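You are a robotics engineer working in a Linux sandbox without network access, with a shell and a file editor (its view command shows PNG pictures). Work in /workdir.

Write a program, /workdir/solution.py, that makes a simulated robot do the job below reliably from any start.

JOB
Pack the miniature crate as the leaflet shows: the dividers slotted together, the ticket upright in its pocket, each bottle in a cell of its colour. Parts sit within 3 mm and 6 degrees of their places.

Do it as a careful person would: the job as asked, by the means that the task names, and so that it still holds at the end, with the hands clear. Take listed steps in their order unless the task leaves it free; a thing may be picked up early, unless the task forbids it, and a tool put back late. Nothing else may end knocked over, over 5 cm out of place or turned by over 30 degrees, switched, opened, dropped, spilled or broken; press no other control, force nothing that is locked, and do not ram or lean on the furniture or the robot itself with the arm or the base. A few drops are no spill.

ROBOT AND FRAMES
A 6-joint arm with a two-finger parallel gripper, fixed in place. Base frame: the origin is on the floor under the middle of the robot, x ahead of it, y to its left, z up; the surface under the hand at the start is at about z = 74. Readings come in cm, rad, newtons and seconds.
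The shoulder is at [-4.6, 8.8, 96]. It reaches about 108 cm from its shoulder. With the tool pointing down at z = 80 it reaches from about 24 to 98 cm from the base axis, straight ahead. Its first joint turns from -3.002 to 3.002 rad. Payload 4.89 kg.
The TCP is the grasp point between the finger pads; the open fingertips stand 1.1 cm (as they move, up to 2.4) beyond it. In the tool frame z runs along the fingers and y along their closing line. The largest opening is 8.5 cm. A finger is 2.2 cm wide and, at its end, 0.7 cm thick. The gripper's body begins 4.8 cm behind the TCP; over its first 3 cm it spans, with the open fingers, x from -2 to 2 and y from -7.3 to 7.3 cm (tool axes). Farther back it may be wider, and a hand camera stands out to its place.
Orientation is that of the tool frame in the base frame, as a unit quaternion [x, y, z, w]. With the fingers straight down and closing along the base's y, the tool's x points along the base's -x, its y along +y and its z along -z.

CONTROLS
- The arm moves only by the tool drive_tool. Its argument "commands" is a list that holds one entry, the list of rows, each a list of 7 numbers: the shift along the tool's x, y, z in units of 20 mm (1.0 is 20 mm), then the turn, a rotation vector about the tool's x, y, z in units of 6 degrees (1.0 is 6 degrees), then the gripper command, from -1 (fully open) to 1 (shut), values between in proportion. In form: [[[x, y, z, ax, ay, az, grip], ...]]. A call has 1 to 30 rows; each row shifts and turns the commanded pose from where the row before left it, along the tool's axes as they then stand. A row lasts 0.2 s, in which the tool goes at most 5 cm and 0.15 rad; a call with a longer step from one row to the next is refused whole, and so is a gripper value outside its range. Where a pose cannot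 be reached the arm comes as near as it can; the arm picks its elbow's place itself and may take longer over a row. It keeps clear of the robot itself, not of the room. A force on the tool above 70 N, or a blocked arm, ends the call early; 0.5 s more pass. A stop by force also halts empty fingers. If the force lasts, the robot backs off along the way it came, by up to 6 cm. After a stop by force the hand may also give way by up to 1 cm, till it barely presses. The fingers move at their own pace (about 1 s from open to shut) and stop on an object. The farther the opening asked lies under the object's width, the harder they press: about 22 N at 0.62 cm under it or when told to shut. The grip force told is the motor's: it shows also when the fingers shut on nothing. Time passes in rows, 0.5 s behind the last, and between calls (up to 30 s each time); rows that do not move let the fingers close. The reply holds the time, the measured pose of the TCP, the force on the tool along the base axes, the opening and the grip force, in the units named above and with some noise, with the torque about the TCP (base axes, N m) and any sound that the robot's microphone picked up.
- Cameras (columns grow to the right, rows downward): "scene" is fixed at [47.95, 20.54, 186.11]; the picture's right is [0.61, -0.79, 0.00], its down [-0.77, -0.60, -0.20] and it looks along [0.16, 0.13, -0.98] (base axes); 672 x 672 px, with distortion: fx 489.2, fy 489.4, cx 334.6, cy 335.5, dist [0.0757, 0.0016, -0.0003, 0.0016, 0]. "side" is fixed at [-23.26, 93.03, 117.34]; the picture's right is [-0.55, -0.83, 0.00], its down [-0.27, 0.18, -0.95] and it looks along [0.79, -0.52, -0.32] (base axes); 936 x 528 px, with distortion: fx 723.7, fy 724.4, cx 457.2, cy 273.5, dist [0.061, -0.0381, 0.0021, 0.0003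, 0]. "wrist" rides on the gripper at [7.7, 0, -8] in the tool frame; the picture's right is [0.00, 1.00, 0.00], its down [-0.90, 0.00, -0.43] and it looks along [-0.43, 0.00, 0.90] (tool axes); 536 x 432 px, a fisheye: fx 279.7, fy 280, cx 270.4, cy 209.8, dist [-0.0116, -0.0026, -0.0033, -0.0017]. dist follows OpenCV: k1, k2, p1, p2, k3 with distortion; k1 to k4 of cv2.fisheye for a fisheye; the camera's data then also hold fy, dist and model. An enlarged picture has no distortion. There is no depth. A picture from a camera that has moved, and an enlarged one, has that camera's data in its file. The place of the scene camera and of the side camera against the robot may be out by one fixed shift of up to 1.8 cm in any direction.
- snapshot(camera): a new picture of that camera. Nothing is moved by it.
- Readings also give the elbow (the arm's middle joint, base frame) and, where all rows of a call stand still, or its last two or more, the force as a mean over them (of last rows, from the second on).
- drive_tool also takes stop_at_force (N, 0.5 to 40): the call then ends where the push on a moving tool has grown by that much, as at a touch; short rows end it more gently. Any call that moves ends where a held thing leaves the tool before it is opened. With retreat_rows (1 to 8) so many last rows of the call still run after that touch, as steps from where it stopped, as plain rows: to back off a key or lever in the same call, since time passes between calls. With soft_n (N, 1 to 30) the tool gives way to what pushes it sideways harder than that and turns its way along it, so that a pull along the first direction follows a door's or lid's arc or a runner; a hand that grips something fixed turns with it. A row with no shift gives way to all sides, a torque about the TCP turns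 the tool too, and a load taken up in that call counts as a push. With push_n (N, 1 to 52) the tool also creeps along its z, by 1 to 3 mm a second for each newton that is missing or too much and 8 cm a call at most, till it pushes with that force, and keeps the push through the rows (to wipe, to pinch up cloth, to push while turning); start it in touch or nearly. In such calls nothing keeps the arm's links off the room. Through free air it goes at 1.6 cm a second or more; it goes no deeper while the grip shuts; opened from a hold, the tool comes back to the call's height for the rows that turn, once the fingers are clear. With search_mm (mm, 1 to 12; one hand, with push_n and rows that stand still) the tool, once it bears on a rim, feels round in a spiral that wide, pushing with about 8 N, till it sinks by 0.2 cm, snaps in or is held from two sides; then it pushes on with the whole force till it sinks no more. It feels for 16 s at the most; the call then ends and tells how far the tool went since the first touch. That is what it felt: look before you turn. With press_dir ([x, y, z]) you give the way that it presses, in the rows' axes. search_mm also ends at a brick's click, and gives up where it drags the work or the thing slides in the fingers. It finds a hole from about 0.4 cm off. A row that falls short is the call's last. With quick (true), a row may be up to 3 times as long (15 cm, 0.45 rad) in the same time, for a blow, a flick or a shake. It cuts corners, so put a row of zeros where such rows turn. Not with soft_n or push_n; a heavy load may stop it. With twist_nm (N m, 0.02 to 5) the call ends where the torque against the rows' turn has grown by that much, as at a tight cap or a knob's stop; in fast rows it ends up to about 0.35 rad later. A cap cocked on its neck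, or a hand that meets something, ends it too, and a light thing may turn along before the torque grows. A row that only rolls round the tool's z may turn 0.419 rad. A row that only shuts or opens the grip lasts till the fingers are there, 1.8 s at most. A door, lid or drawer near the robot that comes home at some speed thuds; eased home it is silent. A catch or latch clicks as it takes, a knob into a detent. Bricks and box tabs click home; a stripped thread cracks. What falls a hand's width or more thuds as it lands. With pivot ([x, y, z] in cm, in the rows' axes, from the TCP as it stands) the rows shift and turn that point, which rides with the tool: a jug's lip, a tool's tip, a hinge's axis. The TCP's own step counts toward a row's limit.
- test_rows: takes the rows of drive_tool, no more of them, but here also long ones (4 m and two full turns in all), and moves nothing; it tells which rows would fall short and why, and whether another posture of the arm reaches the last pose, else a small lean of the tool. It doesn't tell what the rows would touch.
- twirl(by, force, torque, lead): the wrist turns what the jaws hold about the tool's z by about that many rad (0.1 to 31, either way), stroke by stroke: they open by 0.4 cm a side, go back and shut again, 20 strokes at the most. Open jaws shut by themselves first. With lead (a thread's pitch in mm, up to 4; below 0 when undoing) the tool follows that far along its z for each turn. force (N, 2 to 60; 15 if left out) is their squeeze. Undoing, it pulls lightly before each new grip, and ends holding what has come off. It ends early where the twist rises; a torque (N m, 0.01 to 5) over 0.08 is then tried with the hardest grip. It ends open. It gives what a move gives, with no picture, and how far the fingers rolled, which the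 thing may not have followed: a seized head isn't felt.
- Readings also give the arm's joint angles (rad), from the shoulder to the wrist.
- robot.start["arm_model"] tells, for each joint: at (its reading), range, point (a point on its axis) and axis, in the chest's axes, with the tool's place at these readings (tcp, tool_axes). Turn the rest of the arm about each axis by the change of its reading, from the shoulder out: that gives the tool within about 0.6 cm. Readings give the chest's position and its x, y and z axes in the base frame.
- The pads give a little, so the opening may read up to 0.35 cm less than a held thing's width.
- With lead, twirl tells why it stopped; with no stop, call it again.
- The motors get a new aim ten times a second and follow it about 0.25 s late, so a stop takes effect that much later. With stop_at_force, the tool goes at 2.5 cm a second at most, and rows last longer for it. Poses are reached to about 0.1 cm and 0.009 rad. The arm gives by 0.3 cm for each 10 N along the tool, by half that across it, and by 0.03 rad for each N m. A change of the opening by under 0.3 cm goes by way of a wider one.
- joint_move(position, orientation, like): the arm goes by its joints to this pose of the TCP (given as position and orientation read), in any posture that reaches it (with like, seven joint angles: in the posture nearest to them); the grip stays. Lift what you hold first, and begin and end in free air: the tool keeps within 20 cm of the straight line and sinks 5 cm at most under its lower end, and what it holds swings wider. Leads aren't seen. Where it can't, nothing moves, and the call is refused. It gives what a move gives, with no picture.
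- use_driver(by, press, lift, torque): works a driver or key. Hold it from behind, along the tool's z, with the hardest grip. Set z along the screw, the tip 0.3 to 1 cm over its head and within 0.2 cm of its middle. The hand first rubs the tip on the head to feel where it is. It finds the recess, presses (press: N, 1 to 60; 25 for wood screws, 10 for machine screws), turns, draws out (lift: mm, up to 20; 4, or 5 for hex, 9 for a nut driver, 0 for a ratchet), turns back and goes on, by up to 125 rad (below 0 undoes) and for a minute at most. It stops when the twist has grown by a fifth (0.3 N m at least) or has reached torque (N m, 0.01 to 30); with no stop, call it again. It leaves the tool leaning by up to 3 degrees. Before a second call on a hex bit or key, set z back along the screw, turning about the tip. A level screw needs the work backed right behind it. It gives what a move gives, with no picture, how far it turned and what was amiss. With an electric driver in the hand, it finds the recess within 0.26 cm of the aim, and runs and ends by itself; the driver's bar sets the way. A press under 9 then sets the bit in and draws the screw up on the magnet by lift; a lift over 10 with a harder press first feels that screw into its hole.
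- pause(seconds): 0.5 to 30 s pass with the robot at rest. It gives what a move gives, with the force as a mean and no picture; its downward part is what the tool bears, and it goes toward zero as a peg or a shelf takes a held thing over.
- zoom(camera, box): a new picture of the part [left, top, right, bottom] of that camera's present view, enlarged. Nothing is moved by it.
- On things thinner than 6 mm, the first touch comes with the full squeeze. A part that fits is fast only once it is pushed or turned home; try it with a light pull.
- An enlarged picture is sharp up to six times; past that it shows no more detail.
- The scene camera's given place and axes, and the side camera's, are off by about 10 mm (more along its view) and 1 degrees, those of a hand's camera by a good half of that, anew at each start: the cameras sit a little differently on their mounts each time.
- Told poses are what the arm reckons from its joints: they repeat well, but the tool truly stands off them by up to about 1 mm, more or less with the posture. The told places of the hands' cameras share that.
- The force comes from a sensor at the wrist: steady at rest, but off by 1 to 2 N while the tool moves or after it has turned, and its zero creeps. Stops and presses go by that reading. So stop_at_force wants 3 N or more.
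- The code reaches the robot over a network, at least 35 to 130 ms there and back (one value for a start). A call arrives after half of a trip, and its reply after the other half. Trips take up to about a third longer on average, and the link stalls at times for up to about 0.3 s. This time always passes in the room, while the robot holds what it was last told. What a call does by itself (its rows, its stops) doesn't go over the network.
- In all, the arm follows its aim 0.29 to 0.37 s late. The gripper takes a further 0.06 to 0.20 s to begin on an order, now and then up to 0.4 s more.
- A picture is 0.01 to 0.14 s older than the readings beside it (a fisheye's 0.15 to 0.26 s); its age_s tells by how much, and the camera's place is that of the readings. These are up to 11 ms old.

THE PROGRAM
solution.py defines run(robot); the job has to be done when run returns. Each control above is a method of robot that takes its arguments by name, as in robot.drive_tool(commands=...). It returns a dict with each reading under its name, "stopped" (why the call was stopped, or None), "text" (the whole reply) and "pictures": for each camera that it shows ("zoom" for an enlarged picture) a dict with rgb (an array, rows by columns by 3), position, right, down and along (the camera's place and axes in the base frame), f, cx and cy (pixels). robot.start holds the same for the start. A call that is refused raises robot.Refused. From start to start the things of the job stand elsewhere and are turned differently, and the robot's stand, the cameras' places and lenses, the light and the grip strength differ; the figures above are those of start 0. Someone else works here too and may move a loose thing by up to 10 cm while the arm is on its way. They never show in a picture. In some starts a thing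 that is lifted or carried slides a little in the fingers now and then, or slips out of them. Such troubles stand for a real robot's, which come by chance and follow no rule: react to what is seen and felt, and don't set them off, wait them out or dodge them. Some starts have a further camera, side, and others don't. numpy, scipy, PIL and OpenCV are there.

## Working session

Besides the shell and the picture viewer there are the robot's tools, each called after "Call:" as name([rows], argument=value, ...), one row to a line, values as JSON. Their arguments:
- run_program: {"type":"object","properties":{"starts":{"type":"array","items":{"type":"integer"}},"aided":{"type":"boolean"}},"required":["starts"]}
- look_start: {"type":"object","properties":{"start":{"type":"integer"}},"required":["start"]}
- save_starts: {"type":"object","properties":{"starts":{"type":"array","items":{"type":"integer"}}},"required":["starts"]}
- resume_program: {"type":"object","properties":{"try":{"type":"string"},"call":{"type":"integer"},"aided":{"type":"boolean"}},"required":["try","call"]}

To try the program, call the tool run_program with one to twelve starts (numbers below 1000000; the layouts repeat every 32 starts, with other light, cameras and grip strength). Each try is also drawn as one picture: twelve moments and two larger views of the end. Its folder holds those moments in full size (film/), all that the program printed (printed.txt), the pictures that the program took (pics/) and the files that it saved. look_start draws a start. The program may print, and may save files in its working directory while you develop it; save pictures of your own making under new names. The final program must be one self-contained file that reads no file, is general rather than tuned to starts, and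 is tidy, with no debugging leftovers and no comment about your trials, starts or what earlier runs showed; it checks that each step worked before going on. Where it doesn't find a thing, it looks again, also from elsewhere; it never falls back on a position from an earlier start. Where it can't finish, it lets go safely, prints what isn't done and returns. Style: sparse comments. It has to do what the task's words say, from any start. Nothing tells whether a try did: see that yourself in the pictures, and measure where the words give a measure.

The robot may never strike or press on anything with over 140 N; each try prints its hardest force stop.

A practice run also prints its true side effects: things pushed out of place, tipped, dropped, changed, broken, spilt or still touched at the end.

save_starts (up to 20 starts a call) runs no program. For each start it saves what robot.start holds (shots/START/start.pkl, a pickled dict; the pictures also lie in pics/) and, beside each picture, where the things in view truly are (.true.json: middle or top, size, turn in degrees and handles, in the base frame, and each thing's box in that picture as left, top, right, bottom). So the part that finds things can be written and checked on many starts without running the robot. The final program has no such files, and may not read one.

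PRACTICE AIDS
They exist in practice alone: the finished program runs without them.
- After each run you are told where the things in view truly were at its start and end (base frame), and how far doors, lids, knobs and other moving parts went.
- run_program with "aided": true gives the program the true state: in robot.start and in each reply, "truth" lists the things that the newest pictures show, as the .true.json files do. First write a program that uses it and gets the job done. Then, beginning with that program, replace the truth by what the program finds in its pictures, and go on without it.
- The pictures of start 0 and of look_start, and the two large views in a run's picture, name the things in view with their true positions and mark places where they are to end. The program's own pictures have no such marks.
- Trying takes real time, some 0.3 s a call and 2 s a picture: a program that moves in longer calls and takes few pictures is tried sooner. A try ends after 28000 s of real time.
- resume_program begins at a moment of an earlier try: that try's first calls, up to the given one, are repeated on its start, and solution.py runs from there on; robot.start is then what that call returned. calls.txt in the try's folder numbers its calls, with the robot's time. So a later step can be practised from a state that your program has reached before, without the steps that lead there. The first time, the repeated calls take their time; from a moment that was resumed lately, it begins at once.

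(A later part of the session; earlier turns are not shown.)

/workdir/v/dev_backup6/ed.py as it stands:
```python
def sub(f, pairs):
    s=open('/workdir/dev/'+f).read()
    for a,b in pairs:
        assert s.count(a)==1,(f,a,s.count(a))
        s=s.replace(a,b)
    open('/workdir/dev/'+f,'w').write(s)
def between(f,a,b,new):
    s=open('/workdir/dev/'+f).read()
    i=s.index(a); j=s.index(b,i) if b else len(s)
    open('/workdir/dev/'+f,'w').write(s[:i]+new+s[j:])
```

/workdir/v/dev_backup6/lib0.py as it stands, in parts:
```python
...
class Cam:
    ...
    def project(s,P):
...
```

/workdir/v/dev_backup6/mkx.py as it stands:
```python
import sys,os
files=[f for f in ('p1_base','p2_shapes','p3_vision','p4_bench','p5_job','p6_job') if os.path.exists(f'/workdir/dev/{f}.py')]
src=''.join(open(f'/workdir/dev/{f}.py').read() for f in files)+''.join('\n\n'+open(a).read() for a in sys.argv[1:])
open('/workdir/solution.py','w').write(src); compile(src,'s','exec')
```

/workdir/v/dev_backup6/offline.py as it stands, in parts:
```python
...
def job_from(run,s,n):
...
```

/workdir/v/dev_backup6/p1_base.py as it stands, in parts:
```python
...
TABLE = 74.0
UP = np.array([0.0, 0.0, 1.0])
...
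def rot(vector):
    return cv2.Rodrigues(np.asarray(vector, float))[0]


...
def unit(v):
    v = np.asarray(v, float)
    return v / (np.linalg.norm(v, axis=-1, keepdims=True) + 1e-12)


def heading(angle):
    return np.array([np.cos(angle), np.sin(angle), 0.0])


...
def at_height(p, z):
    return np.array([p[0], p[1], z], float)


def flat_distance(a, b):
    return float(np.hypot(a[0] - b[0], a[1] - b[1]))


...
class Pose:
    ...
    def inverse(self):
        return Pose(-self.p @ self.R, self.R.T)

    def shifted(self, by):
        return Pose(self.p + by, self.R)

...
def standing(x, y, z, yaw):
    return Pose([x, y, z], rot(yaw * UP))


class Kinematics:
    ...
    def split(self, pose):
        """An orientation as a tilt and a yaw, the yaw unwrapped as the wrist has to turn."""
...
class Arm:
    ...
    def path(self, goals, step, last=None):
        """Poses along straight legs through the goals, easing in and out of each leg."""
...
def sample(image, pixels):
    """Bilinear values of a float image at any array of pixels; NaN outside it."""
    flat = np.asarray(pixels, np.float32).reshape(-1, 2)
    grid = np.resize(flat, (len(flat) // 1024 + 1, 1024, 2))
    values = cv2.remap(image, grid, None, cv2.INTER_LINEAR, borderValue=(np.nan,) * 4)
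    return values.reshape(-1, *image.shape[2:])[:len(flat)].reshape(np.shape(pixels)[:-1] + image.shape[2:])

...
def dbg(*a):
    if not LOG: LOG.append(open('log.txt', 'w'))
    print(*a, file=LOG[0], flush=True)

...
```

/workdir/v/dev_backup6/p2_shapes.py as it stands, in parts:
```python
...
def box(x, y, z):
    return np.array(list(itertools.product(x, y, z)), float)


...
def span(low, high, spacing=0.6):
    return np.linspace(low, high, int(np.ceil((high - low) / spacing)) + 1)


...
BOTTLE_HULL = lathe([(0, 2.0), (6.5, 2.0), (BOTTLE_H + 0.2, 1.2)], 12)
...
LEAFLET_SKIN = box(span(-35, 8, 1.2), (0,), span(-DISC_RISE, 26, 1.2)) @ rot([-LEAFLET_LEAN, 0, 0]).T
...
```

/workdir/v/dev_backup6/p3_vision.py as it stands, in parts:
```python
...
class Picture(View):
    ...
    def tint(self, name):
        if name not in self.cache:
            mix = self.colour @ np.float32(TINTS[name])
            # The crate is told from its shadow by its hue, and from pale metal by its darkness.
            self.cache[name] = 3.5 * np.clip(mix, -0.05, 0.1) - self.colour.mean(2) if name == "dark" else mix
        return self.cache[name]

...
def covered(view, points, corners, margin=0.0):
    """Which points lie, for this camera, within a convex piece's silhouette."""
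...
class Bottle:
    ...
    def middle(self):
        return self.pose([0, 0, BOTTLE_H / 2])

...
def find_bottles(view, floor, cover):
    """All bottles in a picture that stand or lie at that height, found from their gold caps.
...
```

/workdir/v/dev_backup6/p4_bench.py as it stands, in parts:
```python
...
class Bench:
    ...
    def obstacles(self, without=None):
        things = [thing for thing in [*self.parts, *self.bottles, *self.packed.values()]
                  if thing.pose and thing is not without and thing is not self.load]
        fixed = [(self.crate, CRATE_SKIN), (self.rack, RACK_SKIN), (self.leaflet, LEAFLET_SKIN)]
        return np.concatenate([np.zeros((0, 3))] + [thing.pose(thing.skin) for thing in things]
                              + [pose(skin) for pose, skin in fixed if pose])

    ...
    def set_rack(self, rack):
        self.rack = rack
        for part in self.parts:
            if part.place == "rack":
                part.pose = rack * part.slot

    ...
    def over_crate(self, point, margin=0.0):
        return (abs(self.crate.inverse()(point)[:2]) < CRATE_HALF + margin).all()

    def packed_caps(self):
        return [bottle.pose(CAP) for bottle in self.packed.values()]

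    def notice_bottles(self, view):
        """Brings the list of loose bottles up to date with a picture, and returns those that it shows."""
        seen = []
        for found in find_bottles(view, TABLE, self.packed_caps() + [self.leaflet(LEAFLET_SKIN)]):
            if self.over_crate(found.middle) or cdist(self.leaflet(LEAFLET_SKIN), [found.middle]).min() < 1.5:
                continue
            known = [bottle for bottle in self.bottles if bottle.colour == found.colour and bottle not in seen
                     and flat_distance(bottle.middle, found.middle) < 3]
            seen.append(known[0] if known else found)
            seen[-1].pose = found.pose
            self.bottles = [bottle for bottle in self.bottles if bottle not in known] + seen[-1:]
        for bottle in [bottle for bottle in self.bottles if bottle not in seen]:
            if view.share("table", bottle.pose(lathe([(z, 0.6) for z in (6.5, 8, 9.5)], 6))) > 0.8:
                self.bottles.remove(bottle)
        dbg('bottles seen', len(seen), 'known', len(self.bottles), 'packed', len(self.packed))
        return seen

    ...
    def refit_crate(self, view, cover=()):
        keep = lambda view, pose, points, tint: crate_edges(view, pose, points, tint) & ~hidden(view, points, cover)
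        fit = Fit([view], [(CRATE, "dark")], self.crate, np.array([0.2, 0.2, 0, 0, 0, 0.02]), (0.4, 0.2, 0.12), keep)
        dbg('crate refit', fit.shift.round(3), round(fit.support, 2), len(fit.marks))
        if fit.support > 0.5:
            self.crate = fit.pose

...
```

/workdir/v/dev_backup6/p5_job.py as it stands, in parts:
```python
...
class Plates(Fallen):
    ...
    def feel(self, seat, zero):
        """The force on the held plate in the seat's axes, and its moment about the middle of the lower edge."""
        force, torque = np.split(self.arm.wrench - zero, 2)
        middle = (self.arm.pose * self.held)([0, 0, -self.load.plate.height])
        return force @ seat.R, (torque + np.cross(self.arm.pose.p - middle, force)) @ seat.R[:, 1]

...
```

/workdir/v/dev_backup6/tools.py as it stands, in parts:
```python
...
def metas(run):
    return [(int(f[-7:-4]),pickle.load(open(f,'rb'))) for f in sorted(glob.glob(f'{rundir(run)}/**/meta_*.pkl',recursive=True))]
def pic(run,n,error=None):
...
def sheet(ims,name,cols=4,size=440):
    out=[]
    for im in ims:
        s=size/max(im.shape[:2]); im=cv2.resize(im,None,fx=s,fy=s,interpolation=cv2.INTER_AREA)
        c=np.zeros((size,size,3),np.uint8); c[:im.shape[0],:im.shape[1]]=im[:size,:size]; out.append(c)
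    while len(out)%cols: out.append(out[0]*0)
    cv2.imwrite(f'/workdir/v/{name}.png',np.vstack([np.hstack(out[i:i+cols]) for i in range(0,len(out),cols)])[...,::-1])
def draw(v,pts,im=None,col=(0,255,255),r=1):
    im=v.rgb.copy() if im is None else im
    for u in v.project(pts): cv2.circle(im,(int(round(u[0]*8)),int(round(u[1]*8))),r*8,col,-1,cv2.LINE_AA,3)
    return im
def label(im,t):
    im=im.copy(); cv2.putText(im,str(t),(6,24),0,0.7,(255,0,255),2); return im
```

```bash
cd /workdir/dev; cat > /tmp/t8.py <<'EOF'
import glob,re,numpy as np
for r in (24,25,27):
  for d in sorted(glob.glob(f'/workdir/runs/{r:03d}_*')):
    L=open(d+'/log.txt').read().split('\n'); F=[];feel=[]
    for l in L:
        m=re.search(r'F \[([^\]]*)\]',l)
        if m and l.startswith('move'): F.append([float(x) for x in m[1].split()])
        if l.startswith('   feel'):
            f=re.findall(r'\[([^\]]*)\]',l); feel.append([float(x) for x in f[1].split()])
    F=np.array(F); feel=np.array(feel); h=np.hypot(F[:,0],F[:,1]); big=h>4
    print(d[-11:],len(F),'lateral>4:',big.sum(),'max',h.max().round(1),'dirs',np.unique((np.degrees(np.arctan2(F[big,1],F[big,0]))%180/10).round()*10),'feel max',np.hypot(*feel.T[:2]).max().round(1))
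EOF
python /tmp/t8.py
cat > /tmp/t9.py <<'EOF'
import sys; sys.path.insert(0,'/workdir/dev')
from offline import *
run=(27,71)
ims=[]
for n in (46,71,72,73):
    v=pic(run,n); ims.append(label(v.rgb,n))
ms=[(n,m) for n,m in metas(run) if m['tag']=='survey']
for n,m in ms[-1:]:
    v=pic(run,n); j=job_from(27,71,n+1); im=v.rgb.copy()
    for b in j.bottles: draw(v,b.pose([[0,0,9.8],[0,0,5],[0,0,0]]),im,(0,255,0),2); print(b.colour,b.middle.round(1),b.upright)
    ims.append(label(im,n))
    v=pic(run,ms[0][0]); im=v.rgb.copy()
    for b in j.bottles: draw(v,b.pose([[0,0,9.8],[0,0,5],[0,0,0]]),im,(0,255,0),2)
    ims.append(im)
sheet(ims,'a',3,520)
EOF
python /tmp/t9.py
```

```text
024_start32 271 lateral>4: 2 max 4.1 dirs [100.] feel max 1.1
024_start33 274 lateral>4: 0 max 2.0 dirs [] feel max 1.2
024_start34 275 lateral>4: 3 max 6.8 dirs [60. 70.] feel max 0.7
024_start35 274 lateral>4: 0 max 3.3 dirs [] feel max 2.0
024_start36 274 lateral>4: 0 max 2.3 dirs [] feel max 1.4
024_start37 283 lateral>4: 2 max 4.3 dirs [120.] feel max 3.3
024_start38 274 lateral>4: 6 max 5.6 dirs [140. 150. 160.] feel max 1.7
024_start39 276 lateral>4: 6 max 6.3 dirs [50. 60.] feel max 2.2
025_start40 295 lateral>4: 13 max 7.2 dirs [120. 150. 160. 170.] feel max 1.7
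025_start41 285 lateral>4: 2 max 4.8 dirs [  0. 170.] feel max 2.2
025_start42 277 lateral>4: 0 max 3.1 dirs [] feel max 2.2
025_start43 286 lateral>4: 5 max 5.6 dirs [10. 20. 30.] feel max 2.1
025_start44 381 lateral>4: 3 max 5.9 dirs [20. 60.] feel max 1.4
025_start45 275 lateral>4: 0 max 2.4 dirs [] feel max 2.1
025_start46 273 lateral>4: 2 max 4.9 dirs [40. 50.] feel max 1.6
025_start47 277 lateral>4: 6 max 6.8 dirs [110. 120. 130.] feel max 1.3
027_start64 277 lateral>4: 0 max 3.3 dirs [] feel max 1.7
027_start65 272 lateral>4: 0 max 2.1 dirs [] feel max 0.8
027_start66 276 lateral>4: 0 max 3.4 dirs [] feel max 1.3
027_start67 277 lateral>4: 0 max 3.1 dirs [] feel max 2.4
027_start68 275 lateral>4: 36 max 16.5 dirs [10. 20. 30. 40.] feel max 1.4
027_start69 276 lateral>4: 0 max 2.1 dirs [] feel max 0.9
027_start70 272 lateral>4: 13 max 6.2 dirs [110. 120. 130.] feel max 0.9
027_start71 276 lateral>4: 6 max 7.6 dirs [10.] feel max 0.9
white [63.7 91.6 78.9] True
red [89.9 41.9 78.9] True
blue [74.5 40.3 78.9] True
blue [75.3 22.4 78.9] True
blue [67.8 28.2 78.9] True
red [61.6 36.9 78.9] True
white [59.4 51.2 78.9] True
white [60.  19.  78.9] True
white [55.1 32.8 78.9] True
red [50.8 57.4 78.9] True
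white [53.6 23.5 78.9] True
blue [51.4 16.7 78.9] True
red [36.7 34.4 78.9] True
```

View /workdir/v/a.png

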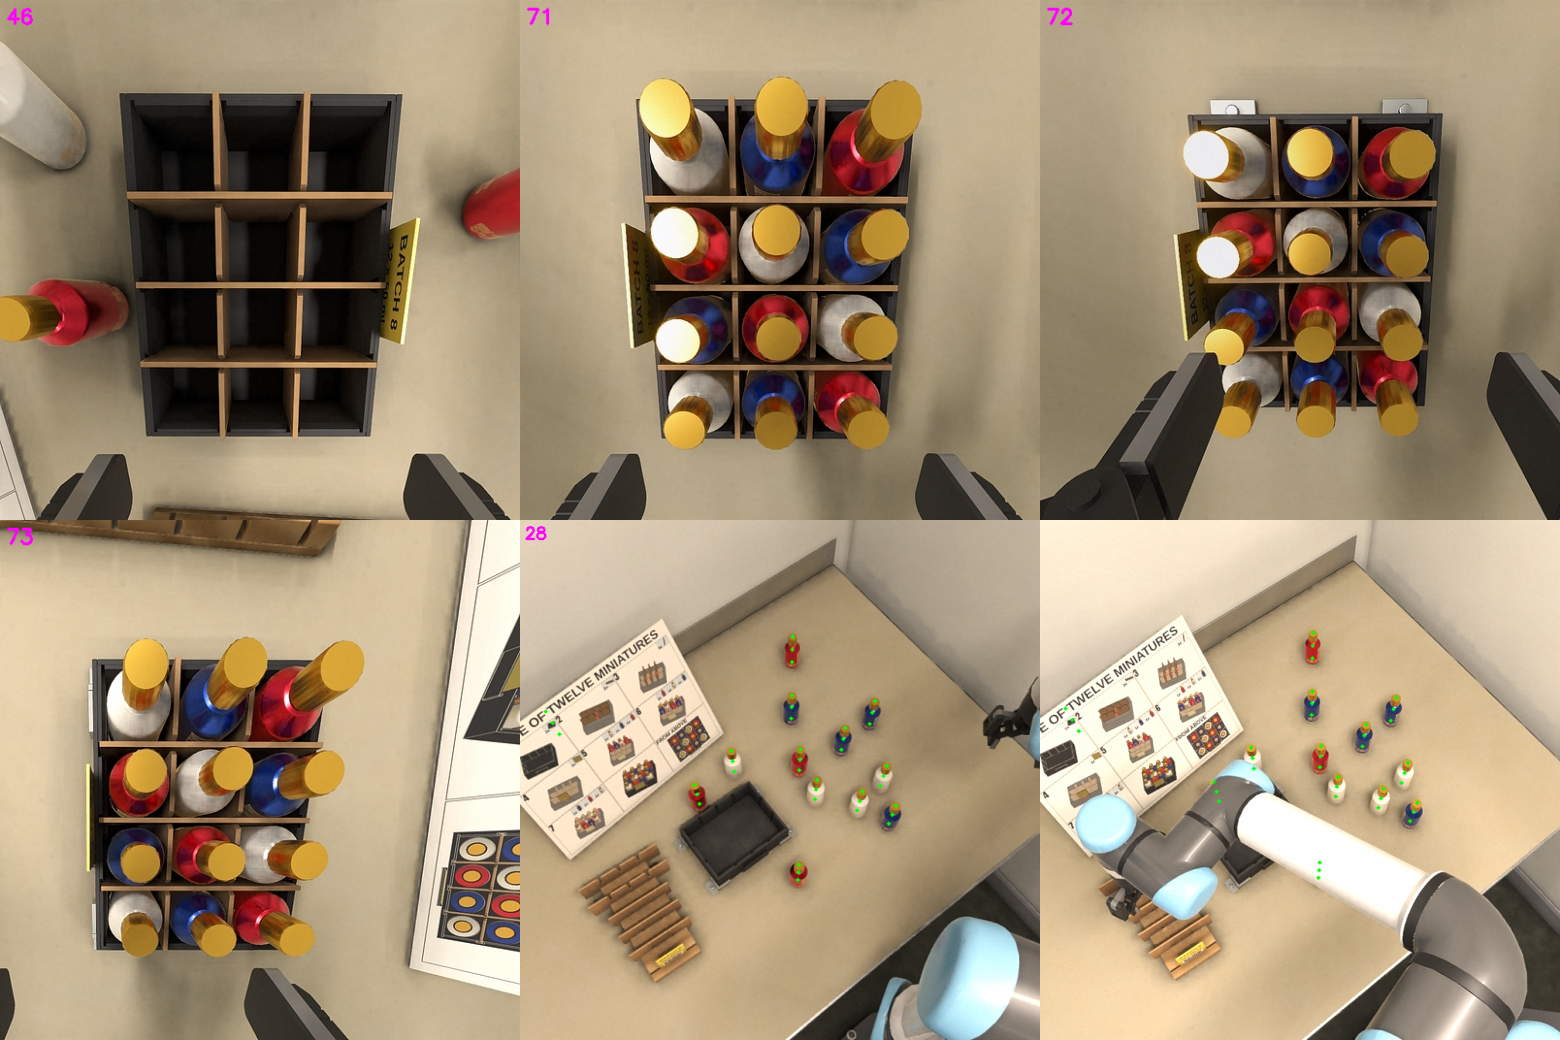

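```bash
cd /workdir/dev; cat > /tmp/t10.py <<'EOF'
import sys; sys.path.insert(0,'/workdir/dev')
from offline import *
for r,ss in ((24,range(32,40)),(25,range(40,48)),(27,range(64,72))):
  for s in ss:
    out=[]
    for n,m in metas((r,s)):
        if m['tag'] in('audit','ticket placed'):
            job=job_from(r,s,n); job.truth=None; v=pic((r,s),n); job.refit_crate(v,[b.pose(BOTTLE_HULL) for b in job.packed.values()])
            seat=job.crate*job.parts[-1].seat
            best=None
            for y in np.arange(-0.35,0.35,0.03):
                e=seat(box(span(-2.5,2.5),(y,),(0,)))
                rgb=np.median(sample(v.rgb.astype(np.float32),v.project(e)),0)
                if best is None or rgb[1]>best[0][1]: best=(rgb,np.median(sample(v.tint('ticket'),v.project(e))))
            out.append('%s %.2f'%(best[0].round().astype(int),best[1]))
    print(s,m['table'].round(),*out)
EOF
python /tmp/t10.py
```

```text
32 [111. 106.  87.] [211 205 152] 0.25 [206 200 147] 0.22 [186 179 122] 0.33 [178 170  98] 0.42
33 [140. 123.  98.] [218 191 119] 0.31 [214 187 119] 0.27 [216 185  95] 0.43 [179 153  77] 0.36
34 [161. 154. 122.] [253 255 187] 0.22 [241 244 176] 0.24 [255 254 133] 0.55 [251 236 127] 0.44
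35 [153. 143. 114.] [237 232 161] 0.27 [223 216 147] 0.23 [225 212 125] 0.32 [215 200 109] 0.38
36 [137. 127. 100.] [229 209 127] 0.33 [192 176 105] 0.29 [181 162  79] 0.41 [185 165  81] 0.39
37 [131. 114.  88.] [212 183 107] 0.38 [210 184 116] 0.31 [196 169  96] 0.39 [181 156  80] 0.39
38 [129. 110.  80.] [245 219 141] 0.34 [230 205 132] 0.29 [243 213 122] 0.43 [218 185  93] 0.48
39 [133. 127. 101.] [223 213 140] 0.29 [215 206 139] 0.25 [212 197 110] 0.39 [182 169  93] 0.34
40 [131. 112.  87.] [164 131  54] 0.49 [165 137  69] 0.39 [146 120  50] 0.45 [153 130  68] 0.38
41 [151. 149. 131.] [218 213 139] 0.31 [222 224 172] 0.21 [228 225 145] 0.33 [223 214 124] 0.40
42 [147. 136. 110.] [242 225 148] 0.30 [255 255 178] 0.38 [251 226 127] 0.43 [247 223 118] 0.48
43 [149. 137. 110.] [250 228 145] 0.32 [253 241 169] 0.28 [254 238 148] 0.41 [243 218 117] 0.46
44 [164. 150. 117.] [255 255 178] 0.31 [254 248 149] 0.41 [250 223 113] 0.47 [223 197  99] 0.37
45 [158. 144. 118.] [252 231 143] 0.36 [245 224 153] 0.27 [222 199 115] 0.34 [195 174  93] 0.33
46 [145. 134. 106.] [250 232 143] 0.36 [255 242 145] 0.41 [238 214 114] 0.47 [229 205 104] 0.43
47 [127. 118.  97.] [204 184 108] 0.38 [203 184 115] 0.33 [196 177  96] 0.45 [187 169 105] 0.31
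64 [149. 137. 112.] [255 255 191] 0.32 [255 255 196] 0.27 [248 242 156] 0.43 [249 230 129] 0.48
65 [128. 116.  92.] [227 201 111] 0.45 [213 189 115] 0.36 [220 195 102] 0.52 [218 194 107] 0.45
66 [115. 110.  94.] [238 225 152] 0.36 [203 193 138] 0.25 [198 183 101] 0.50 [185 172 102] 0.39
67 [110.  98.  77.] [231 205 119] 0.51 [211 186 109] 0.41 [212 186  97] 0.55 [210 182  93] 0.58
68 [173. 158. 131.] [255 255 186] 0.34 [255 255 193] 0.26 [255 254 169] 0.43 [255 254 148] 0.55
69 [147. 134. 110.] [232 210 133] 0.32 [224 203 136] 0.26 [220 197 110] 0.37 [192 172  91] 0.37
70 [142. 126. 101.] [230 208 137] 0.30 [247 225 151] 0.29 [238 213 128] 0.37 [242 212 114] 0.46
71 [181. 164. 134.] [255 254 185] 0.31 [253 251 217] 0.06 [238 232 174] 0.24 [255 253 165] 0.39
```

```bash
cd /workdir/dev; cat > /tmp/e2.py <<'EOF'
import sys; sys.path.insert(0,'/workdir/dev')
from ed import *
sub('p4_bench.py',[('''        seen = []
        for found in find_bottles(view, TABLE, self.packed_caps() + [self.leaflet(LEAFLET_SKIN)]):
            if self.over_crate(found.middle) or cdist(self.leaflet(LEAFLET_SKIN), [found.middle]).min() < 1.5:
                continue
''','''        seen, leaflet = [], self.leaflet(LEAFLET_SKIN)
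        for found in find_bottles(view, TABLE, self.packed_caps() + [leaflet]):
            drawn = self.leaflet.inverse()(found.middle)[1] > -1.7 and covered(view, found.middle, leaflet, 1.0)
            if drawn or self.over_crate(found.middle):
                continue
''')])
EOF
python /tmp/e2.py; cat phantoms.py; python phantoms.py 27 25 24 23 | tail -30
cat > x_move.py <<'EOF'
class Job(Job):
    def __init__(self, robot):
        super().__init__(robot)
        self.rng = rng = np.random.default_rng(int(robot.start['position'][0] * 100) % 9973 + 77)
        self.early = set(map(int, rng.choice(12, 4, replace=False)))
        self.late = set(map(int, rng.choice(12, 3, replace=False)))
        self.racks = {self.parts[i]: k for k, i in enumerate(rng.choice(6, 2, replace=False))}

    def sight_bottle(self, bottle):
        if len(self.packed) in self.early:
            self.early.remove(len(self.packed))
            for _ in range(50):
                by = self.rng.uniform(3, 10) * heading(self.rng.random() * 6.3)
                if cdist([bottle.middle + by], self.obstacles(bottle)).min() > 4 and flat_distance(bottle.middle + by, self.kin.foot) < 100 and not self.over_crate(bottle.middle + by, 4): break
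            dbg('NOTE INJECT early', by.round(1)); bottle.pose = bottle.pose.shifted(by)
        super().sight_bottle(bottle)
        if len(self.packed) in self.late:
            self.late.remove(len(self.packed))
            for _ in range(50):
                by = self.rng.uniform(0.5, 5) * heading(self.rng.random() * 6.3)
                if cdist([bottle.middle + by], self.obstacles(bottle)).min() > 4 and flat_distance(bottle.middle + by, self.kin.foot) < 100 and not self.over_crate(bottle.middle + by, 4): break
            dbg('NOTE INJECT late', by.round(1)); bottle.pose = bottle.pose.shifted(by)

    def pick_plate(self, part):
        if part in self.racks:
            k = self.racks.pop(part)
            by = (self.rng.uniform(0.5, 4.5) if k else self.rng.uniform(3.5, 10)) * unit(at_height(self.kin.foot - self.rack.p, 0)) @ rot(self.rng.uniform(-1.5, 1.5) * UP)
            turn = self.rng.uniform(-0.2, 0.2) * (self.rng.random() < 0.5)
            dbg('NOTE INJECT rack', part.name, by.round(1), round(turn, 2), self.rack.inverse()(self.rack.p + by).round(1))
            self.set_rack(self.rack.shifted(by) * standing(0, 0, 0, turn))
        return super().pick_plate(part)
EOF
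python mkx.py x_move.py
```

```text
import sys,re; sys.path.insert(0,'/workdir/dev')
from tools import *
ims=[]
for d in [d for r in sys.argv[1:] for d in sorted(glob.glob(f'/workdir/runs/{int(r):03d}_*'))]:
    run=(int(d[-20:].split('/')[-1][:3]),int(d.split('start')[-1]))
    L=open(d+'/log.txt').read().split('\n'); pics=[]
    for l in L:
        if l.startswith('  pic'): pics.append(int(l.split()[1]))
        m=re.match('MISHAP the (\w+) bottle is not where',l)
        if not m: continue
        ms=dict(metas(run)); n=pics[-2]; k=ms[n]
        c,p=min([b for b in k['bottles'] if b[0]==m[1]],key=lambda b: flat_distance(Pose(*b[1])([0,0,4.9]),k['tool'][0]))
        mid=Pose(*p)([0,0,4.9])
        first=min(i for i in ms if any(cc==c and flat_distance(Pose(*pp)([0,0,4.9]),mid)<1.5 for cc,pp in ms[i]['bottles']))
        print(run,c,mid.round(1),'upright',p[1][2,2]>0.9,'from pic',first-1,ms[first-1]['tag'],ms[first-1]['name'],'lost at',n)
        for j in (first-1,n):
            v=pic(run,j); im=draw(v,Pose(*p)(np.r_[CAP[::6],BODY[::8]]))
            u=v.project(mid).astype(int); a=np.clip(u-110,0,np.array(im.shape[1::-1])-220); ims.append(label(im[a[1]:a[1]+220,a[0]:a[0]+220].copy(),f'{run[1]} {c} {j}'))
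if ims: sheet(ims,'ph',6,220)
(25, 44) white [56.2 78.  75.8] upright False from pic 47 fallen wrist lost at 89
(25, 44) white [73.8 57.2 78.9] upright True from pic 21 survey scene lost at 91
(25, 44) red [89.9 41.3 75.8] upright False from pic 92 bottle hover wrist lost at 95
(25, 44) white [54.  86.8 75.8] upright False from pic 89 bottle hover wrist lost at 101
(25, 46) white [54.7 70.4 75.8] upright False from pic 45 survey scene lost at 48
(25, 47) red [35.5 67.3 75.8] upright False from pic 56 bottle hover wrist lost at 62
(24, 34) blue [62.7 70.  75.8] upright False from pic 47 bottle hover wrist lost at 55
(23, 14) white [34.4 52.8 75.8] upright False from pic 61 bottle hover scene lost at 69
(23, 6) blue [69.8 69.3 75.8] upright False from pic 42 fallen wrist lost at 81/workdir/dev/phantoms.py:9: SyntaxWarning: invalid escape sequence '\w'
  m=re.match('MISHAP the (\w+) bottle is not where',l)
```

Call:
run_program(starts=[72,73,74,75,76,77], aided=true)

```text
start 72: the program ran to its end; ended at 755 s after 437 calls; force stops 0; side effects: none; picture: runs/028_start72/film.png
truly, at the start (base frame, cm): long divider middle [28.5, 83.2, 77.6], turned -21.0 degrees; long divider middle [29.9, 86.9, 77.6], turned -21.0 degrees; short divider middle [24.2, 72.0, 77.6], turned -21.0 degrees; short divider middle [25.6, 75.7, 77.6], turned -21.0 degrees; short divider middle [27.1, 79.5, 77.6], turned -21.0 degrees; batch ticket middle [22.8, 68.4, 77.9], turned -21.0 degrees; round red miniature middle [68.2, 24.6, 78.9], turned 72.0 degrees; round blue miniature middle [73.5, 38.4, 78.9], turned 109.0 degrees; round white miniature middle [55.2, 40.3, 78.9], turned 0.0 degrees; round red miniature middle [43.2, 69.7, 78.9], turned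 -134.0 degrees; round blue miniature middle [42.7, 32.8, 78.9], turned -23.0 degrees; round white miniature middle [74.8, 50.8, 78.9], turned -9.0 degrees; round red miniature middle [61.3, 36.5, 78.9], turned -148.0 degrees; round blue miniature middle [46.4, 62.8, 78.9], turned 140.0 degrees; round white miniature middle [52.0, 48.4, 78.9], turned -18.0 degrees; round red miniature middle [67.2, 41.4, 78.9], turned -22.0 degrees
truly, at the end (base frame, cm): long divider middle [35.7, 54.0, 77.4], turned -45.0 degrees; long divider middle [38.5, 56.9, 77.4], turned -45.0 degrees; short divider middle [34.2, 58.3, 77.4], turned 45.0 degrees; short divider middle [40.0, 52.6, 77.4], turned 45.0 degrees; short divider middle [37.1, 55.5, 77.4], turned -135.0 degrees; batch ticket middle [32.1, 50.6, 78.7], turned -45.0 degrees; round red miniature middle [38.5, 54.2, 79.3], turned 117.0 degrees; round blue miniature middle [35.7, 51.2, 79.3], turned 94.0 degrees; round white miniature middle [35.6, 57.0, 79.3], turned 14.0 degrees; round red miniature middle [32.6, 54.0, 79.3], turned -149.0 degrees; round blue miniature middle [41.4, 51.3, 79.3], turned 7.0 degrees; round white miniature middle [38.5, 48.4, 79.3], turned 51.0 degrees; round red miniature middle [35.7, 62.7, 79.3], turned -118.0 degrees; round blue miniature middle [38.8, 59.8, 79.3], turned 140.0 degrees; round white miniature middle [41.4, 57.0, 79.3], turned -3.0 degrees; round red miniature middle [44.4, 54.1, 79.3], turned -7.0 degrees
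Trying again: the red bottle is not where it was.
Trying again: the red bottle does not enter its cell.
Trying again: the white bottle is not where it was.
Trying again: the blue bottle is not where it was.
Trying again: the fingers missed the red bottle.
Trying again: the blue bottle is not where it was.
The crate is packed.

start 73: the program ran to its end; ended at 735 s after 418 calls; force stops 0; side effects: none; picture: runs/028_start73/film.png
truly, at the start (base frame, cm): long divider middle [27.1, 69.6, 77.6], turned -25.0 degrees; long divider middle [28.8, 73.3, 77.6], turned -25.0 degrees; short divider middle [21.9, 58.8, 77.6], turned -25.0 degrees; short divider middle [23.6, 62.4, 77.6], turned -25.0 degrees; short divider middle [25.4, 66.0, 77.6], turned -25.0 degrees; batch ticket middle [20.3, 55.2, 77.9], turned -25.0 degrees; round red miniature middle [84.7, 26.5, 78.9], turned 122.0 degrees; round blue miniature middle [63.5, 62.6, 78.9], turned 91.0 degrees; round white miniature middle [58.8, 57.6, 78.9], turned 100.0 degrees; round red miniature middle [36.6, 46.4, 78.9], turned 61.0 degrees; round blue miniature middle [68.8, 38.6, 78.9], turned 144.0 degrees; round white miniature middle [61.7, 18.1, 78.9], turned 109.0 degrees; round red miniature middle [45.0, 30.2, 78.9], turned 79.0 degrees; round blue miniature middle [73.0, 33.4, 78.9], turned 164.0 degrees; round white miniature middle [55.1, 63.9, 78.9], turned 113.0 degrees; round red miniature middle [75.0, 45.4, 78.9], turned 147.0 degrees
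truly, at the end (base frame, cm): long divider middle [46.2, 50.5, 77.4], turned -45.0 degrees; long divider middle [49.1, 53.4, 77.4], turned -45.0 degrees; short divider middle [44.7, 54.9, 77.4], turned -134.0 degrees; short divider middle [50.6, 49.1, 77.4], turned -135.0 degrees; short divider middle [47.7, 52.0, 77.4], turned -135.0 degrees; batch ticket middle [42.9, 47.0, 78.7], turned -43.0 degrees; round red miniature middle [43.3, 50.3, 79.3], turned 152.0 degrees; round blue miniature middle [49.1, 56.2, 79.3], turned 91.0 degrees; round white miniature middle [49.2, 44.5, 79.3], turned 49.0 degrees; round red miniature middle [46.1, 59.4, 79.3], turned 61.0 degrees; round blue miniature middle [46.3, 47.5, 79.3], turned 114.0 degrees; round white miniature middle [46.1, 53.3, 79.3], turned 169.0 degrees; round red miniature middle [54.9, 50.4, 79.3], turned 94.0 degrees; round blue miniature middle [43.3, 56.1, 79.3], turned 149.0 degrees; round white miniature middle [52.0, 53.2, 79.3], turned 113.0 degrees; round red miniature middle [49.0, 50.4, 79.3], turned 162.0 degrees
Trying again: the red bottle is not where it was.
Trying again: the blue bottle is not where it was.
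Trying again: the fingers missed the white bottle.
Trying again: the fingers missed the blue bottle.
Trying again: the white bottle is not where it was.
Trying again: the red bottle is not where it was.
The crate is packed.

start 74: the program ran to its end; ended at 769 s after 446 calls; force stops 0; side effects: none; picture: runs/028_start74/film.png
truly, at the start (base frame, cm): long divider middle [38.9, 79.6, 77.6], turned -40.0 degrees; long divider middle [41.5, 82.6, 77.6], turned -40.0 degrees; short divider middle [31.1, 70.4, 77.6], turned -40.0 degrees; short divider middle [33.7, 73.5, 77.6], turned -40.0 degrees; short divider middle [36.3, 76.5, 77.6], turned -40.0 degrees; batch ticket middle [28.6, 67.5, 77.9], turned -40.0 degrees; round red miniature middle [87.9, 30.2, 78.9], turned 49.0 degrees; round blue miniature middle [84.4, 39.8, 78.9], turned 54.0 degrees; round white miniature middle [68.5, 44.4, 78.9], turned 26.0 degrees; round red miniature middle [42.6, 47.5, 78.9], turned 73.0 degrees; round blue miniature middle [71.7, 49.4, 78.9], turned 142.0 degrees; round white miniature middle [78.7, 42.6, 78.9], turned 7.0 degrees; round red miniature middle [69.9, 35.3, 78.9], turned 115.0 degrees; round blue miniature middle [80.4, 21.6, 78.9], turned -12.0 degrees; round white miniature middle [71.0, 59.5, 78.9], turned -176.0 degrees; round red miniature middle [62.2, 66.0, 78.9], turned 88.0 degrees
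truly, at the end (base frame, cm): long divider middle [49.7, 54.0, 77.4], turned -45.0 degrees; long divider middle [52.6, 57.0, 77.4], turned -45.0 degrees; short divider middle [48.3, 58.3, 77.4], turned -135.0 degrees; short divider middle [54.1, 52.6, 77.4], turned -135.0 degrees; short divider middle [51.2, 55.5, 77.4], turned -135.0 degrees; batch ticket middle [46.3, 50.6, 78.7], turned -44.0 degrees; round red miniature middle [46.8, 54.1, 79.3], turned 49.0 degrees; round blue miniature middle [46.8, 59.8, 79.3], turned 114.0 degrees; round white miniature middle [49.6, 56.9, 79.3], turned 11.0 degrees; round red miniature middle [49.7, 62.7, 79.3], turned 73.0 degrees; round blue miniature middle [52.6, 59.9, 79.3], turned 157.0 degrees; round white miniature middle [52.6, 48.3, 79.3], turned -19.0 degrees; round red miniature middle [52.6, 54.0, 79.3], turned 145.0 degrees; round blue miniature middle [55.5, 51.1, 79.3], turned 18.0 degrees; round white miniature middle [43.8, 56.9, 79.3], turned 169.0 degrees; round red miniature middle [58.3, 54.0, 79.3], turned 90.0 degrees
Trying again: the red bottle is not where it was.
Trying again: it slipped out of the fingers.
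Trying again: the red bottle is not where it was.
Trying again: the blue bottle is not where it was.
Trying again: the fingers missed the blue bottle.
Trying again: the fingers missed the blue bottle.
Trying again: the blue bottle is not where it was.
Trying again: the white bottle is not where it was.
The crate is packed.

start 75: the program ran to its end; ended at 764 s after 441 calls; force stops 0; side effects: none; picture: runs/028_start75/film.png
truly, at the start (base frame, cm): long divider middle [25.5, 75.7, 77.6], turned -35.0 degrees; long divider middle [27.8, 78.9, 77.6], turned -35.0 degrees; short divider middle [18.6, 65.9, 77.6], turned -35.0 degrees; short divider middle [20.9, 69.1, 77.6], turned -35.0 degrees; short divider middle [23.2, 72.4, 77.6], turned -35.0 degrees; batch ticket middle [16.4, 62.7, 77.9], turned -35.0 degrees; round red miniature middle [62.2, 19.6, 78.9], turned -17.0 degrees; round blue miniature middle [71.3, 22.1, 78.9], turned 15.0 degrees; round white miniature middle [94.3, 52.5, 78.9], turned 84.0 degrees; round red miniature middle [51.1, 73.3, 78.9], turned -116.0 degrees; round blue miniature middle [55.4, 38.4, 78.9], turned 8.0 degrees; round white miniature middle [80.8, 35.3, 78.9], turned 104.0 degrees; round red miniature middle [56.6, 68.6, 78.9], turned 122.0 degrees; round blue miniature middle [69.1, 35.1, 78.9], turned 153.0 degrees; round white miniature middle [70.8, 54.5, 78.9], turned 68.0 degrees; round red miniature middle [37.9, 38.8, 78.9], turned -108.0 degrees
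truly, at the end (base frame, cm): long divider middle [46.2, 57.6, 77.4], turned -45.0 degrees; long divider middle [49.1, 60.6, 77.4], turned -45.0 degrees; short divider middle [44.7, 62.0, 77.4], turned -135.0 degrees; short divider middle [50.5, 56.3, 77.4], turned -135.0 degrees; short divider middle [47.6, 59.2, 77.4], turned -135.0 degrees; batch ticket middle [42.8, 54.1, 78.7], turned -45.0 degrees; round red miniature middle [49.2, 57.7, 79.3], turned 28.0 degrees; round blue miniature middle [46.3, 54.8, 79.3], turned 60.0 degrees; round white miniature middle [49.3, 51.8, 79.3], turned 131.0 degrees; round red miniature middle [43.4, 57.7, 79.3], turned -56.0 degrees; round blue miniature middle [49.1, 63.3, 79.3], turned 24.0 degrees; round white miniature middle [46.3, 60.6, 79.3], turned 89.0 degrees; round red miniature middle [46.3, 66.4, 79.3], turned 122.0 degrees; round blue miniature middle [43.4, 63.5, 79.3], turned 145.0 degrees; round white miniature middle [40.6, 60.6, 79.3], turned 85.0 degrees; round red miniature middle [55.0, 57.7, 79.3], turned -93.0 degrees
Trying again: the white bottle is not where it was.
Trying again: the fingers missed the red bottle.
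Trying again: the white bottle is not where it was.
Trying again: it slipped out of the fingers.
Trying again: the blue bottle is not where it was.
Trying again: the fingers missed the white bottle.
Trying again: the red bottle is not where it was.
Trying again: the white bottle is not where it was.
Trying again: the fingers missed the white bottle.
Trying again: the white bottle is not where it was.
The crate is packed.

start 76: the program ran to its end; ended at 1225 s after 700 calls; force stops 0; side effects: none; picture: runs/028_start76/film.png
truly, at the start (base frame, cm): long divider middle [35.9, 83.2, 77.6], turned -19.0 degrees; long divider middle [37.2, 86.9, 77.6], turned -19.0 degrees; short divider middle [31.9, 71.8, 77.6], turned -19.0 degrees; short divider middle [33.2, 75.6, 77.6], turned -19.0 degrees; short divider middle [34.6, 79.4, 77.6], turned -19.0 degrees; batch ticket middle [30.7, 68.2, 77.9], turned -19.0 degrees; round red miniature middle [59.3, 71.1, 78.9], turned -128.0 degrees; round blue miniature middle [83.0, 51.3, 78.9], turned 67.0 degrees; round white miniature middle [84.8, 28.7, 78.9], turned 8.0 degrees; round red miniature middle [53.6, 35.1, 78.9], turned 155.0 degrees; round blue miniature middle [34.1, 54.0, 78.9], turned 19.0 degrees; round white miniature middle [65.2, 49.6, 78.9], turned -38.0 degrees; round red miniature middle [77.8, 32.2, 78.9], turned 109.0 degrees; round blue miniature middle [72.9, 37.1, 78.9], turned 177.0 degrees; round white miniature middle [51.5, 72.5, 78.9], turned -151.0 degrees; round red miniature middle [87.1, 43.2, 78.9], turned 117.0 degrees
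truly, at the end (base frame, cm): long divider middle [49.1, 60.4, 77.4], turned -45.0 degrees; long divider middle [46.2, 57.5, 77.4], turned -45.0 degrees; short divider middle [50.5, 56.1, 77.4], turned -135.0 degrees; short divider middle [44.7, 61.9, 77.4], turned 45.0 degrees; short divider middle [47.7, 59.0, 77.4], turned 45.0 degrees; batch ticket middle [42.7, 54.2, 78.7], turned -45.0 degrees; round red miniature middle [46.2, 66.3, 79.3], turned -128.0 degrees; round blue miniature middle [52.0, 54.6, 79.3], turned 71.0 degrees; round white miniature middle [49.2, 51.7, 79.3], turned 38.0 degrees; round red miniature middle [54.9, 57.5, 79.3], turned 170.0 degrees; round blue miniature middle [49.1, 63.4, 79.3], turned 19.0 degrees; round white miniature middle [40.4, 60.5, 79.3], turned -8.0 degrees; round red miniature middle [43.5, 57.6, 79.3], turned -161.0 degrees; round blue miniature middle [46.3, 54.7, 79.3], turned -178.0 degrees; round white miniature middle [52.0, 60.5, 79.3], turned -156.0 degrees; round red miniature middle [49.2, 57.5, 79.3], turned 132.0 degrees
Trying again: it slipped out of the fingers.
Trying again: it slipped out of the fingers.
Trying again: the short divider does not enter.
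Trying again: the short divider does not enter.
Trying again: the short divider does not enter.
Trying again: the blue bottle is not where it was.
Trying again: the white bottle is not where it was.
Trying again: the blue bottle is not where it was.
Trying again: the white bottle is not where it was.
Trying again: the fingers missed the white bottle.
Trying again: the fingers missed the red bottle.
Trying again: it slipped out of the fingers.
Trying again: the fingers missed the white bottle.
The crate is packed.

start 77: the program ran to its end; ended at 705 s after 420 calls; force stops 0; side effects: none; picture: runs/028_start77/film.png
truly, at the start (base frame, cm): long divider middle [43.1, 76.8, 77.6], turned -55.0 degrees; long divider middle [46.4, 79.1, 77.6], turned -55.0 degrees; short divider middle [33.2, 70.0, 77.6], turned -55.0 degrees; short divider middle [36.5, 72.3, 77.6], turned -55.0 degrees; short divider middle [39.8, 74.5, 77.6], turned -55.0 degrees; batch ticket middle [30.0, 67.8, 77.9], turned -55.0 degrees; round red miniature middle [63.6, 26.4, 78.9], turned -47.0 degrees; round blue miniature middle [63.8, 61.4, 78.9], turned -23.0 degrees; round white miniature middle [63.9, 39.4, 78.9], turned -12.0 degrees; round red miniature middle [33.3, 38.3, 78.9], turned -21.0 degrees; round blue miniature middle [54.5, 65.0, 78.9], turned 135.0 degrees; round white miniature middle [92.0, 25.7, 78.9], turned -165.0 degrees; round red miniature middle [40.2, 41.3, 78.9], turned 164.0 degrees; round blue miniature middle [73.7, 10.7, 78.9], turned -135.0 degrees; round white miniature middle [74.6, 42.1, 78.9], turned 9.0 degrees; round red miniature middle [43.8, 24.9, 78.9], turned 159.0 degrees
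truly, at the end (base frame, cm): long divider middle [46.4, 50.6, 77.4], turned -45.0 degrees; long divider middle [49.3, 53.4, 77.4], turned -45.0 degrees; short divider middle [45.0, 54.9, 77.4], turned -135.0 degrees; short divider middle [50.8, 49.1, 77.4], turned -135.0 degrees; short divider middle [47.9, 52.0, 77.4], turned -135.0 degrees; batch ticket middle [43.1, 47.1, 78.7], turned -45.0 degrees; round red miniature middle [43.5, 50.6, 79.3], turned -47.0 degrees; round blue miniature middle [43.6, 56.3, 79.3], turned -67.0 degrees; round white miniature middle [52.2, 53.4, 79.3], turned 3.0 degrees; round red miniature middle [55.1, 50.8, 79.3], turned -19.0 degrees; round blue miniature middle [49.4, 56.3, 79.3], turned 135.0 degrees; round white miniature middle [46.5, 53.3, 79.3], turned -105.0 degrees; round red miniature middle [46.5, 59.2, 79.3], turned 179.0 degrees; round blue miniature middle [46.3, 47.6, 79.3], turned -89.0 degrees; round white miniature middle [49.2, 44.7, 79.3], turned -21.0 degrees; round red miniature middle [49.2, 50.4, 79.3], turned -171.0 degrees
Trying again: the fingers missed the white bottle.
Trying again: the red bottle is not where it was.
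Trying again: the fingers missed the white bottle.
Trying again: the blue bottle is not where it was.
Trying again: the white bottle is not where it was.
Trying again: the white bottle is not where it was.
The crate is packed.
```

```bash
cd /workdir/dev; python ev.py 28 76 | grep -v "slide round" | cut -c1-170; python ev.py 28 72 73 74 75 77 | grep -E "==|rack|force|gap|slide (long|short|batch)" | cut -c1-170; for d in /workdir/runs/028_*; do echo $d; grep -A14 "INJECT rack" $d/log.txt | grep -E "^plate|rack score|truth" | cut -c1-140; done
```

```text
== /workdir/runs/028_start76
54 NOTE INJECT rack long divider [-0.8 -3.5  0. ] 0.0 [ 0.4 -3.6  0. ] t 41.2
67  slide long divider [-0.06, -0.03, 2.36] -> [-5.85, -4.45, 14.16] tilt 37 t 52.7 58.3
68 MISHAP it slipped out of the fingers call 42 t 58.3
84  force move [43.08 71.82 92.81] miss [-0.    0.   -0.04] [-0.    -0.    -0.006] F [ -16.8   -1.8    1.    42.  -211.    45. ] w
96 NOTE found long divider [ 8.6 -0.6  4. ] slope 53.0 roll -0.19 t 89.1
100 NOTE hook t 89.1
113 NOTE regrip 0.04 t 116.0
171  force move [36.16 83.16 87.17] miss [-0.04  0.04  0.07] [ 0.001  0.004 -0.001] F [ 13.8   1.1  -1.  -22.  181.  -16. ] w 6.0 0
183  force move [41.19 82.98 92.81] miss [0.04 0.   0.02] [0.001 0.001 0.001] F [ 14.1   0.5  -0.6 -14.  178.    5. ] w 8.53 0.0 t 
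194 NOTE found long divider [ 0.  10.   3.6] slope 90.0 roll 0.0 t 194.7
257  slide short divider [0.05, -0.0, 2.38] -> [0.03, 0.06, 13.7] tilt 0 t 253.2 257.0
258 MISHAP it slipped out of the fingers call 138 t 257.0
280 NOTE found short divider [0.  2.  3.6] slope 90.0 roll 0.0 t 278.1
291  slide short divider [0.04, 0.04, 2.38] -> [0.09, 0.0, 2.74] tilt 0 t 288.4 294.7
334  gap 0.33 catches 0
343 NOTE INJECT rack short divider [-4.  -1.8  0. ] -0.16 [-3.2 -3.   0. ] t 335.5
441  slide short divider [2.81, 0.0, 2.3] -> [2.6, -0.0, 1.87] tilt 14 t 345.6 422.1
442  gap 3.30 catches 7
444  gap 3.27 catches 0
445 MISHAP the short divider does not enter call 238 t 423.7
453 NOTE regrip 0.74 t 437.1
555 MISHAP the short divider does not enter call 304 t 523.7
563 NOTE regrip 0.22 t 537.5
569  slide short divider [1.53, 0.05, 2.39] -> [1.53, -0.03, 2.87] tilt 5 t 542.2 547.6
656  gap 3.02 catches 15
658  gap 2.99 catches 0
659 MISHAP the short divider does not enter call 365 t 618.4
667 NOTE regrip 0.26 t 632.5
760 NOTE found short divider [ 0.  -2.   3.6] slope 89.0 roll 0.01 t 716.9
893 NOTE INJECT early [-3.7 -2.6  0. ] t 842.6
900 MISHAP the blue bottle is not where it was call 492 t 845.4
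922 NOTE INJECT early [ 3.  -3.7  0. ] t 870.1
929 MISHAP the white bottle is not where it was call 509 t 871.9
971 NOTE INJECT early [3.1 4.6 0. ] t 922.1
978 MISHAP the blue bottle is not where it was call 539 t 924.9
998 NOTE INJECT early [-2.6 -2.8  0. ] t 951.1
1005 MISHAP the white bottle is not where it was call 556 t 954.0
1013 NOTE INJECT late [2.1 0.2 0. ] t 956.7
1019 MISHAP the fingers missed the white bottle call 564 t 965.5
1045 NOTE INJECT late [-2.9 -1.8  0. ] t 995.1
1052 MISHAP the fingers missed the red bottle call 585 t 1001.5
1085 MISHAP it slipped out of the fingers call 605 t 1040.4
1091 NOTE strays 0 0 t 1044.5
1101  force move [83.2  51.33 89.81] miss [-0.06  0.05  0.03] [ 0.004 -0.003  0.003] F [ 17.7   1.   -2.2 -25.  214.  -16. ] w 6.0 0
1106  force move [82.82 51.28 87.67] miss [ 0.03  0.08 -0.  ] [0.002 0.005 0.002] F [ 17.7   1.   -1.9 -25.  219.  -21. ] w 3.6 0.1 
1126 NOTE INJECT late [4.5 2.  0. ] t 1083.5
1134 MISHAP the fingers missed the white bottle call 633 t 1093.4
  end t 1224.6
== /workdir/runs/028_start72
49 NOTE INJECT rack long divider [ 3.7 -1.5  0. ] 0.12 [ 4.  -0.1  0. ] t 34.5
234 NOTE INJECT rack short divider [-0.1 -0.6  0. ] 0.0 [ 0.1 -0.6  0. ] t 203.1
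436  gap 6.00 catches 0
439  gap 6.00 catches 0
442  gap 6.00 catches 0
445  gap 5.99 catches 0
448  gap 6.01 catches 0
491  gap 5.97 catches 0
494  gap 5.97 catches 0
== /workdir/runs/028_start73
105 NOTE INJECT rack long divider [-5.5  0.5  0. ] -0.0 [-5.2 -1.9  0. ] t 91.7
363 NOTE INJECT rack ticket [-0.5 -1.1  0. ] -0.1 [ 0.  -1.3  0. ] t 325.8
437  gap 4.95 catches 0
== /workdir/runs/028_start74
106  gap 0.01 catches 1
115 NOTE INJECT rack long divider [ 2.9 -3.2  0. ] -0.09 [ 4.3 -0.6  0. ] t 99.7
236 NOTE INJECT rack short divider [ 3.3 -6.9  0. ] 0.0 [ 7.2 -2.5  0. ] t 206.3
535  gap 0.40 catches 0
== /workdir/runs/028_start75
41 NOTE INJECT rack long divider [-0.1 -3.3  0. ] -0.0 [ 1.8 -2.8  0. ] t 33.1
156 NOTE INJECT rack short divider [ 5.4 -3.9  0. ] -0.0 [ 6.7 -0.   0. ] t 135.7
352  slide short divider [-0.12, -0.0, 2.35] -> [-0.09, 0.05, 2.93] tilt 0 t 273.1 315.4
353  gap 0.56 catches 0
== /workdir/runs/028_start77
101 NOTE INJECT rack long divider [-2.3 -4.   0. ] -0.0 [ 2.  -4.1  0. ] t 80.5
231 NOTE INJECT rack short divider [ 0.  -1.7  0. ] -0.0 [ 1.4 -0.9  0. ] t 194.4
508  gap 6.01 catches 0
/workdir/runs/028_start72
plate long divider [-2.934e+00  5.470e-01 -3.000e-03  2.000e-03  0.000e+00 -1.220e-01] 0.72 [29.76 87.01 80.6 ] -21.14414697613639
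    truth long divider [29.9, 86.9, 77.6] off [ 0.14 -0.11  0.  ] yaw -21.0 tilt 0
plate short divider [-0.114  0.623 -0.004  0.031  0.    -0.007] 0.78 [25.59 75.72 80.6 ] -21.11958397267838
    truth short divider [25.6, 75.7, 77.6] off [-0.02 -0.1   0.  ] yaw -21.0 tilt 0
/workdir/runs/028_start73
plate long divider [0. 0. 0. 0. 0. 0.] 0.0 [21.63 69.98 80.6 ] -25.27875761507212
rack score 0.9145077034624592 [24.54 63.95  5.84] 334.7212423849279
plate ticket [ 0.587  1.206 -0.005  0.042  0.     0.1  ] 0.82 [19.99 54.97 81.2 ] -25.276013992685137
    truth batch ticket [20.2, 55.1, 77.9] off [0.15 0.   0.  ] yaw -25.0 tilt 0
/workdir/runs/028_start74
plate long divider [-5.055e+00  3.000e-03  3.000e-03  2.000e-03  0.000e+00  9.400e-02] 0.72 [38.88 79.56 80.6 ] -40.43916189660255
    truth long divider [38.9, 79.6, 77.6] off [ 0.02  0.03 -0.  ] yaw -40.0 tilt 0
plate short divider [ 0.943 -0.234  0.     0.015  0.     0.125] 0.17 [40.43 62.61 80.6 ] -38.64785336816764
rack score 0.920962789112597 [35.13 74.9  -0.71] -40.45082033623613
/workdir/runs/028_start75
plate long divider [0. 0. 0. 0. 0. 0.] 0.0 [27.98 75.52 80.6 ] -35.32850749471663
rack score 0.9065471625766871 [22.47 70.61 -0.61] -35.12231284151947
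plate short divider [ 0.039  0.005  0.001 -0.001  0.    -0.004] 0.38 [29.1  68.36 80.6 ] -35.3389178810332
rack score 0.91381952036982 [22.45 70.62 -0.62] -35.466087518597966
/workdir/runs/028_start76
plate long divider [-0.595 -0.414 -0.019 -0.003  0.    -0.004] 0.92 [35.9  83.15 80.58] -19.124462967888142
    truth long divider [35.9, 83.2, 77.6] off [0.   0.05 0.02] yaw -19.0 tilt 0
plate short divider [ 0.878 -0.843  0.001  0.016  0.     0.162] 0.8 [29.43 73.16 80.6 ] -19.352819600398053
/workdir/runs/028_start77
plate long divider [-0.24   0.055  0.     0.002  0.     0.005] 0.47 [40.95 72.81 80.6 ] -55.66859644400268
rack score 0.9026268264048766 [38.36 73.2   5.31] 304.0336930307709
plate short divider [-1.672  0.816 -0.013  0.005  0.     0.004] 0.73 [36.46 72.26 80.59] -55.71925240547052
    truth short divider [36.5, 72.3, 77.6] off [0.03 0.03 0.01] yaw -55.0 tilt 0
```

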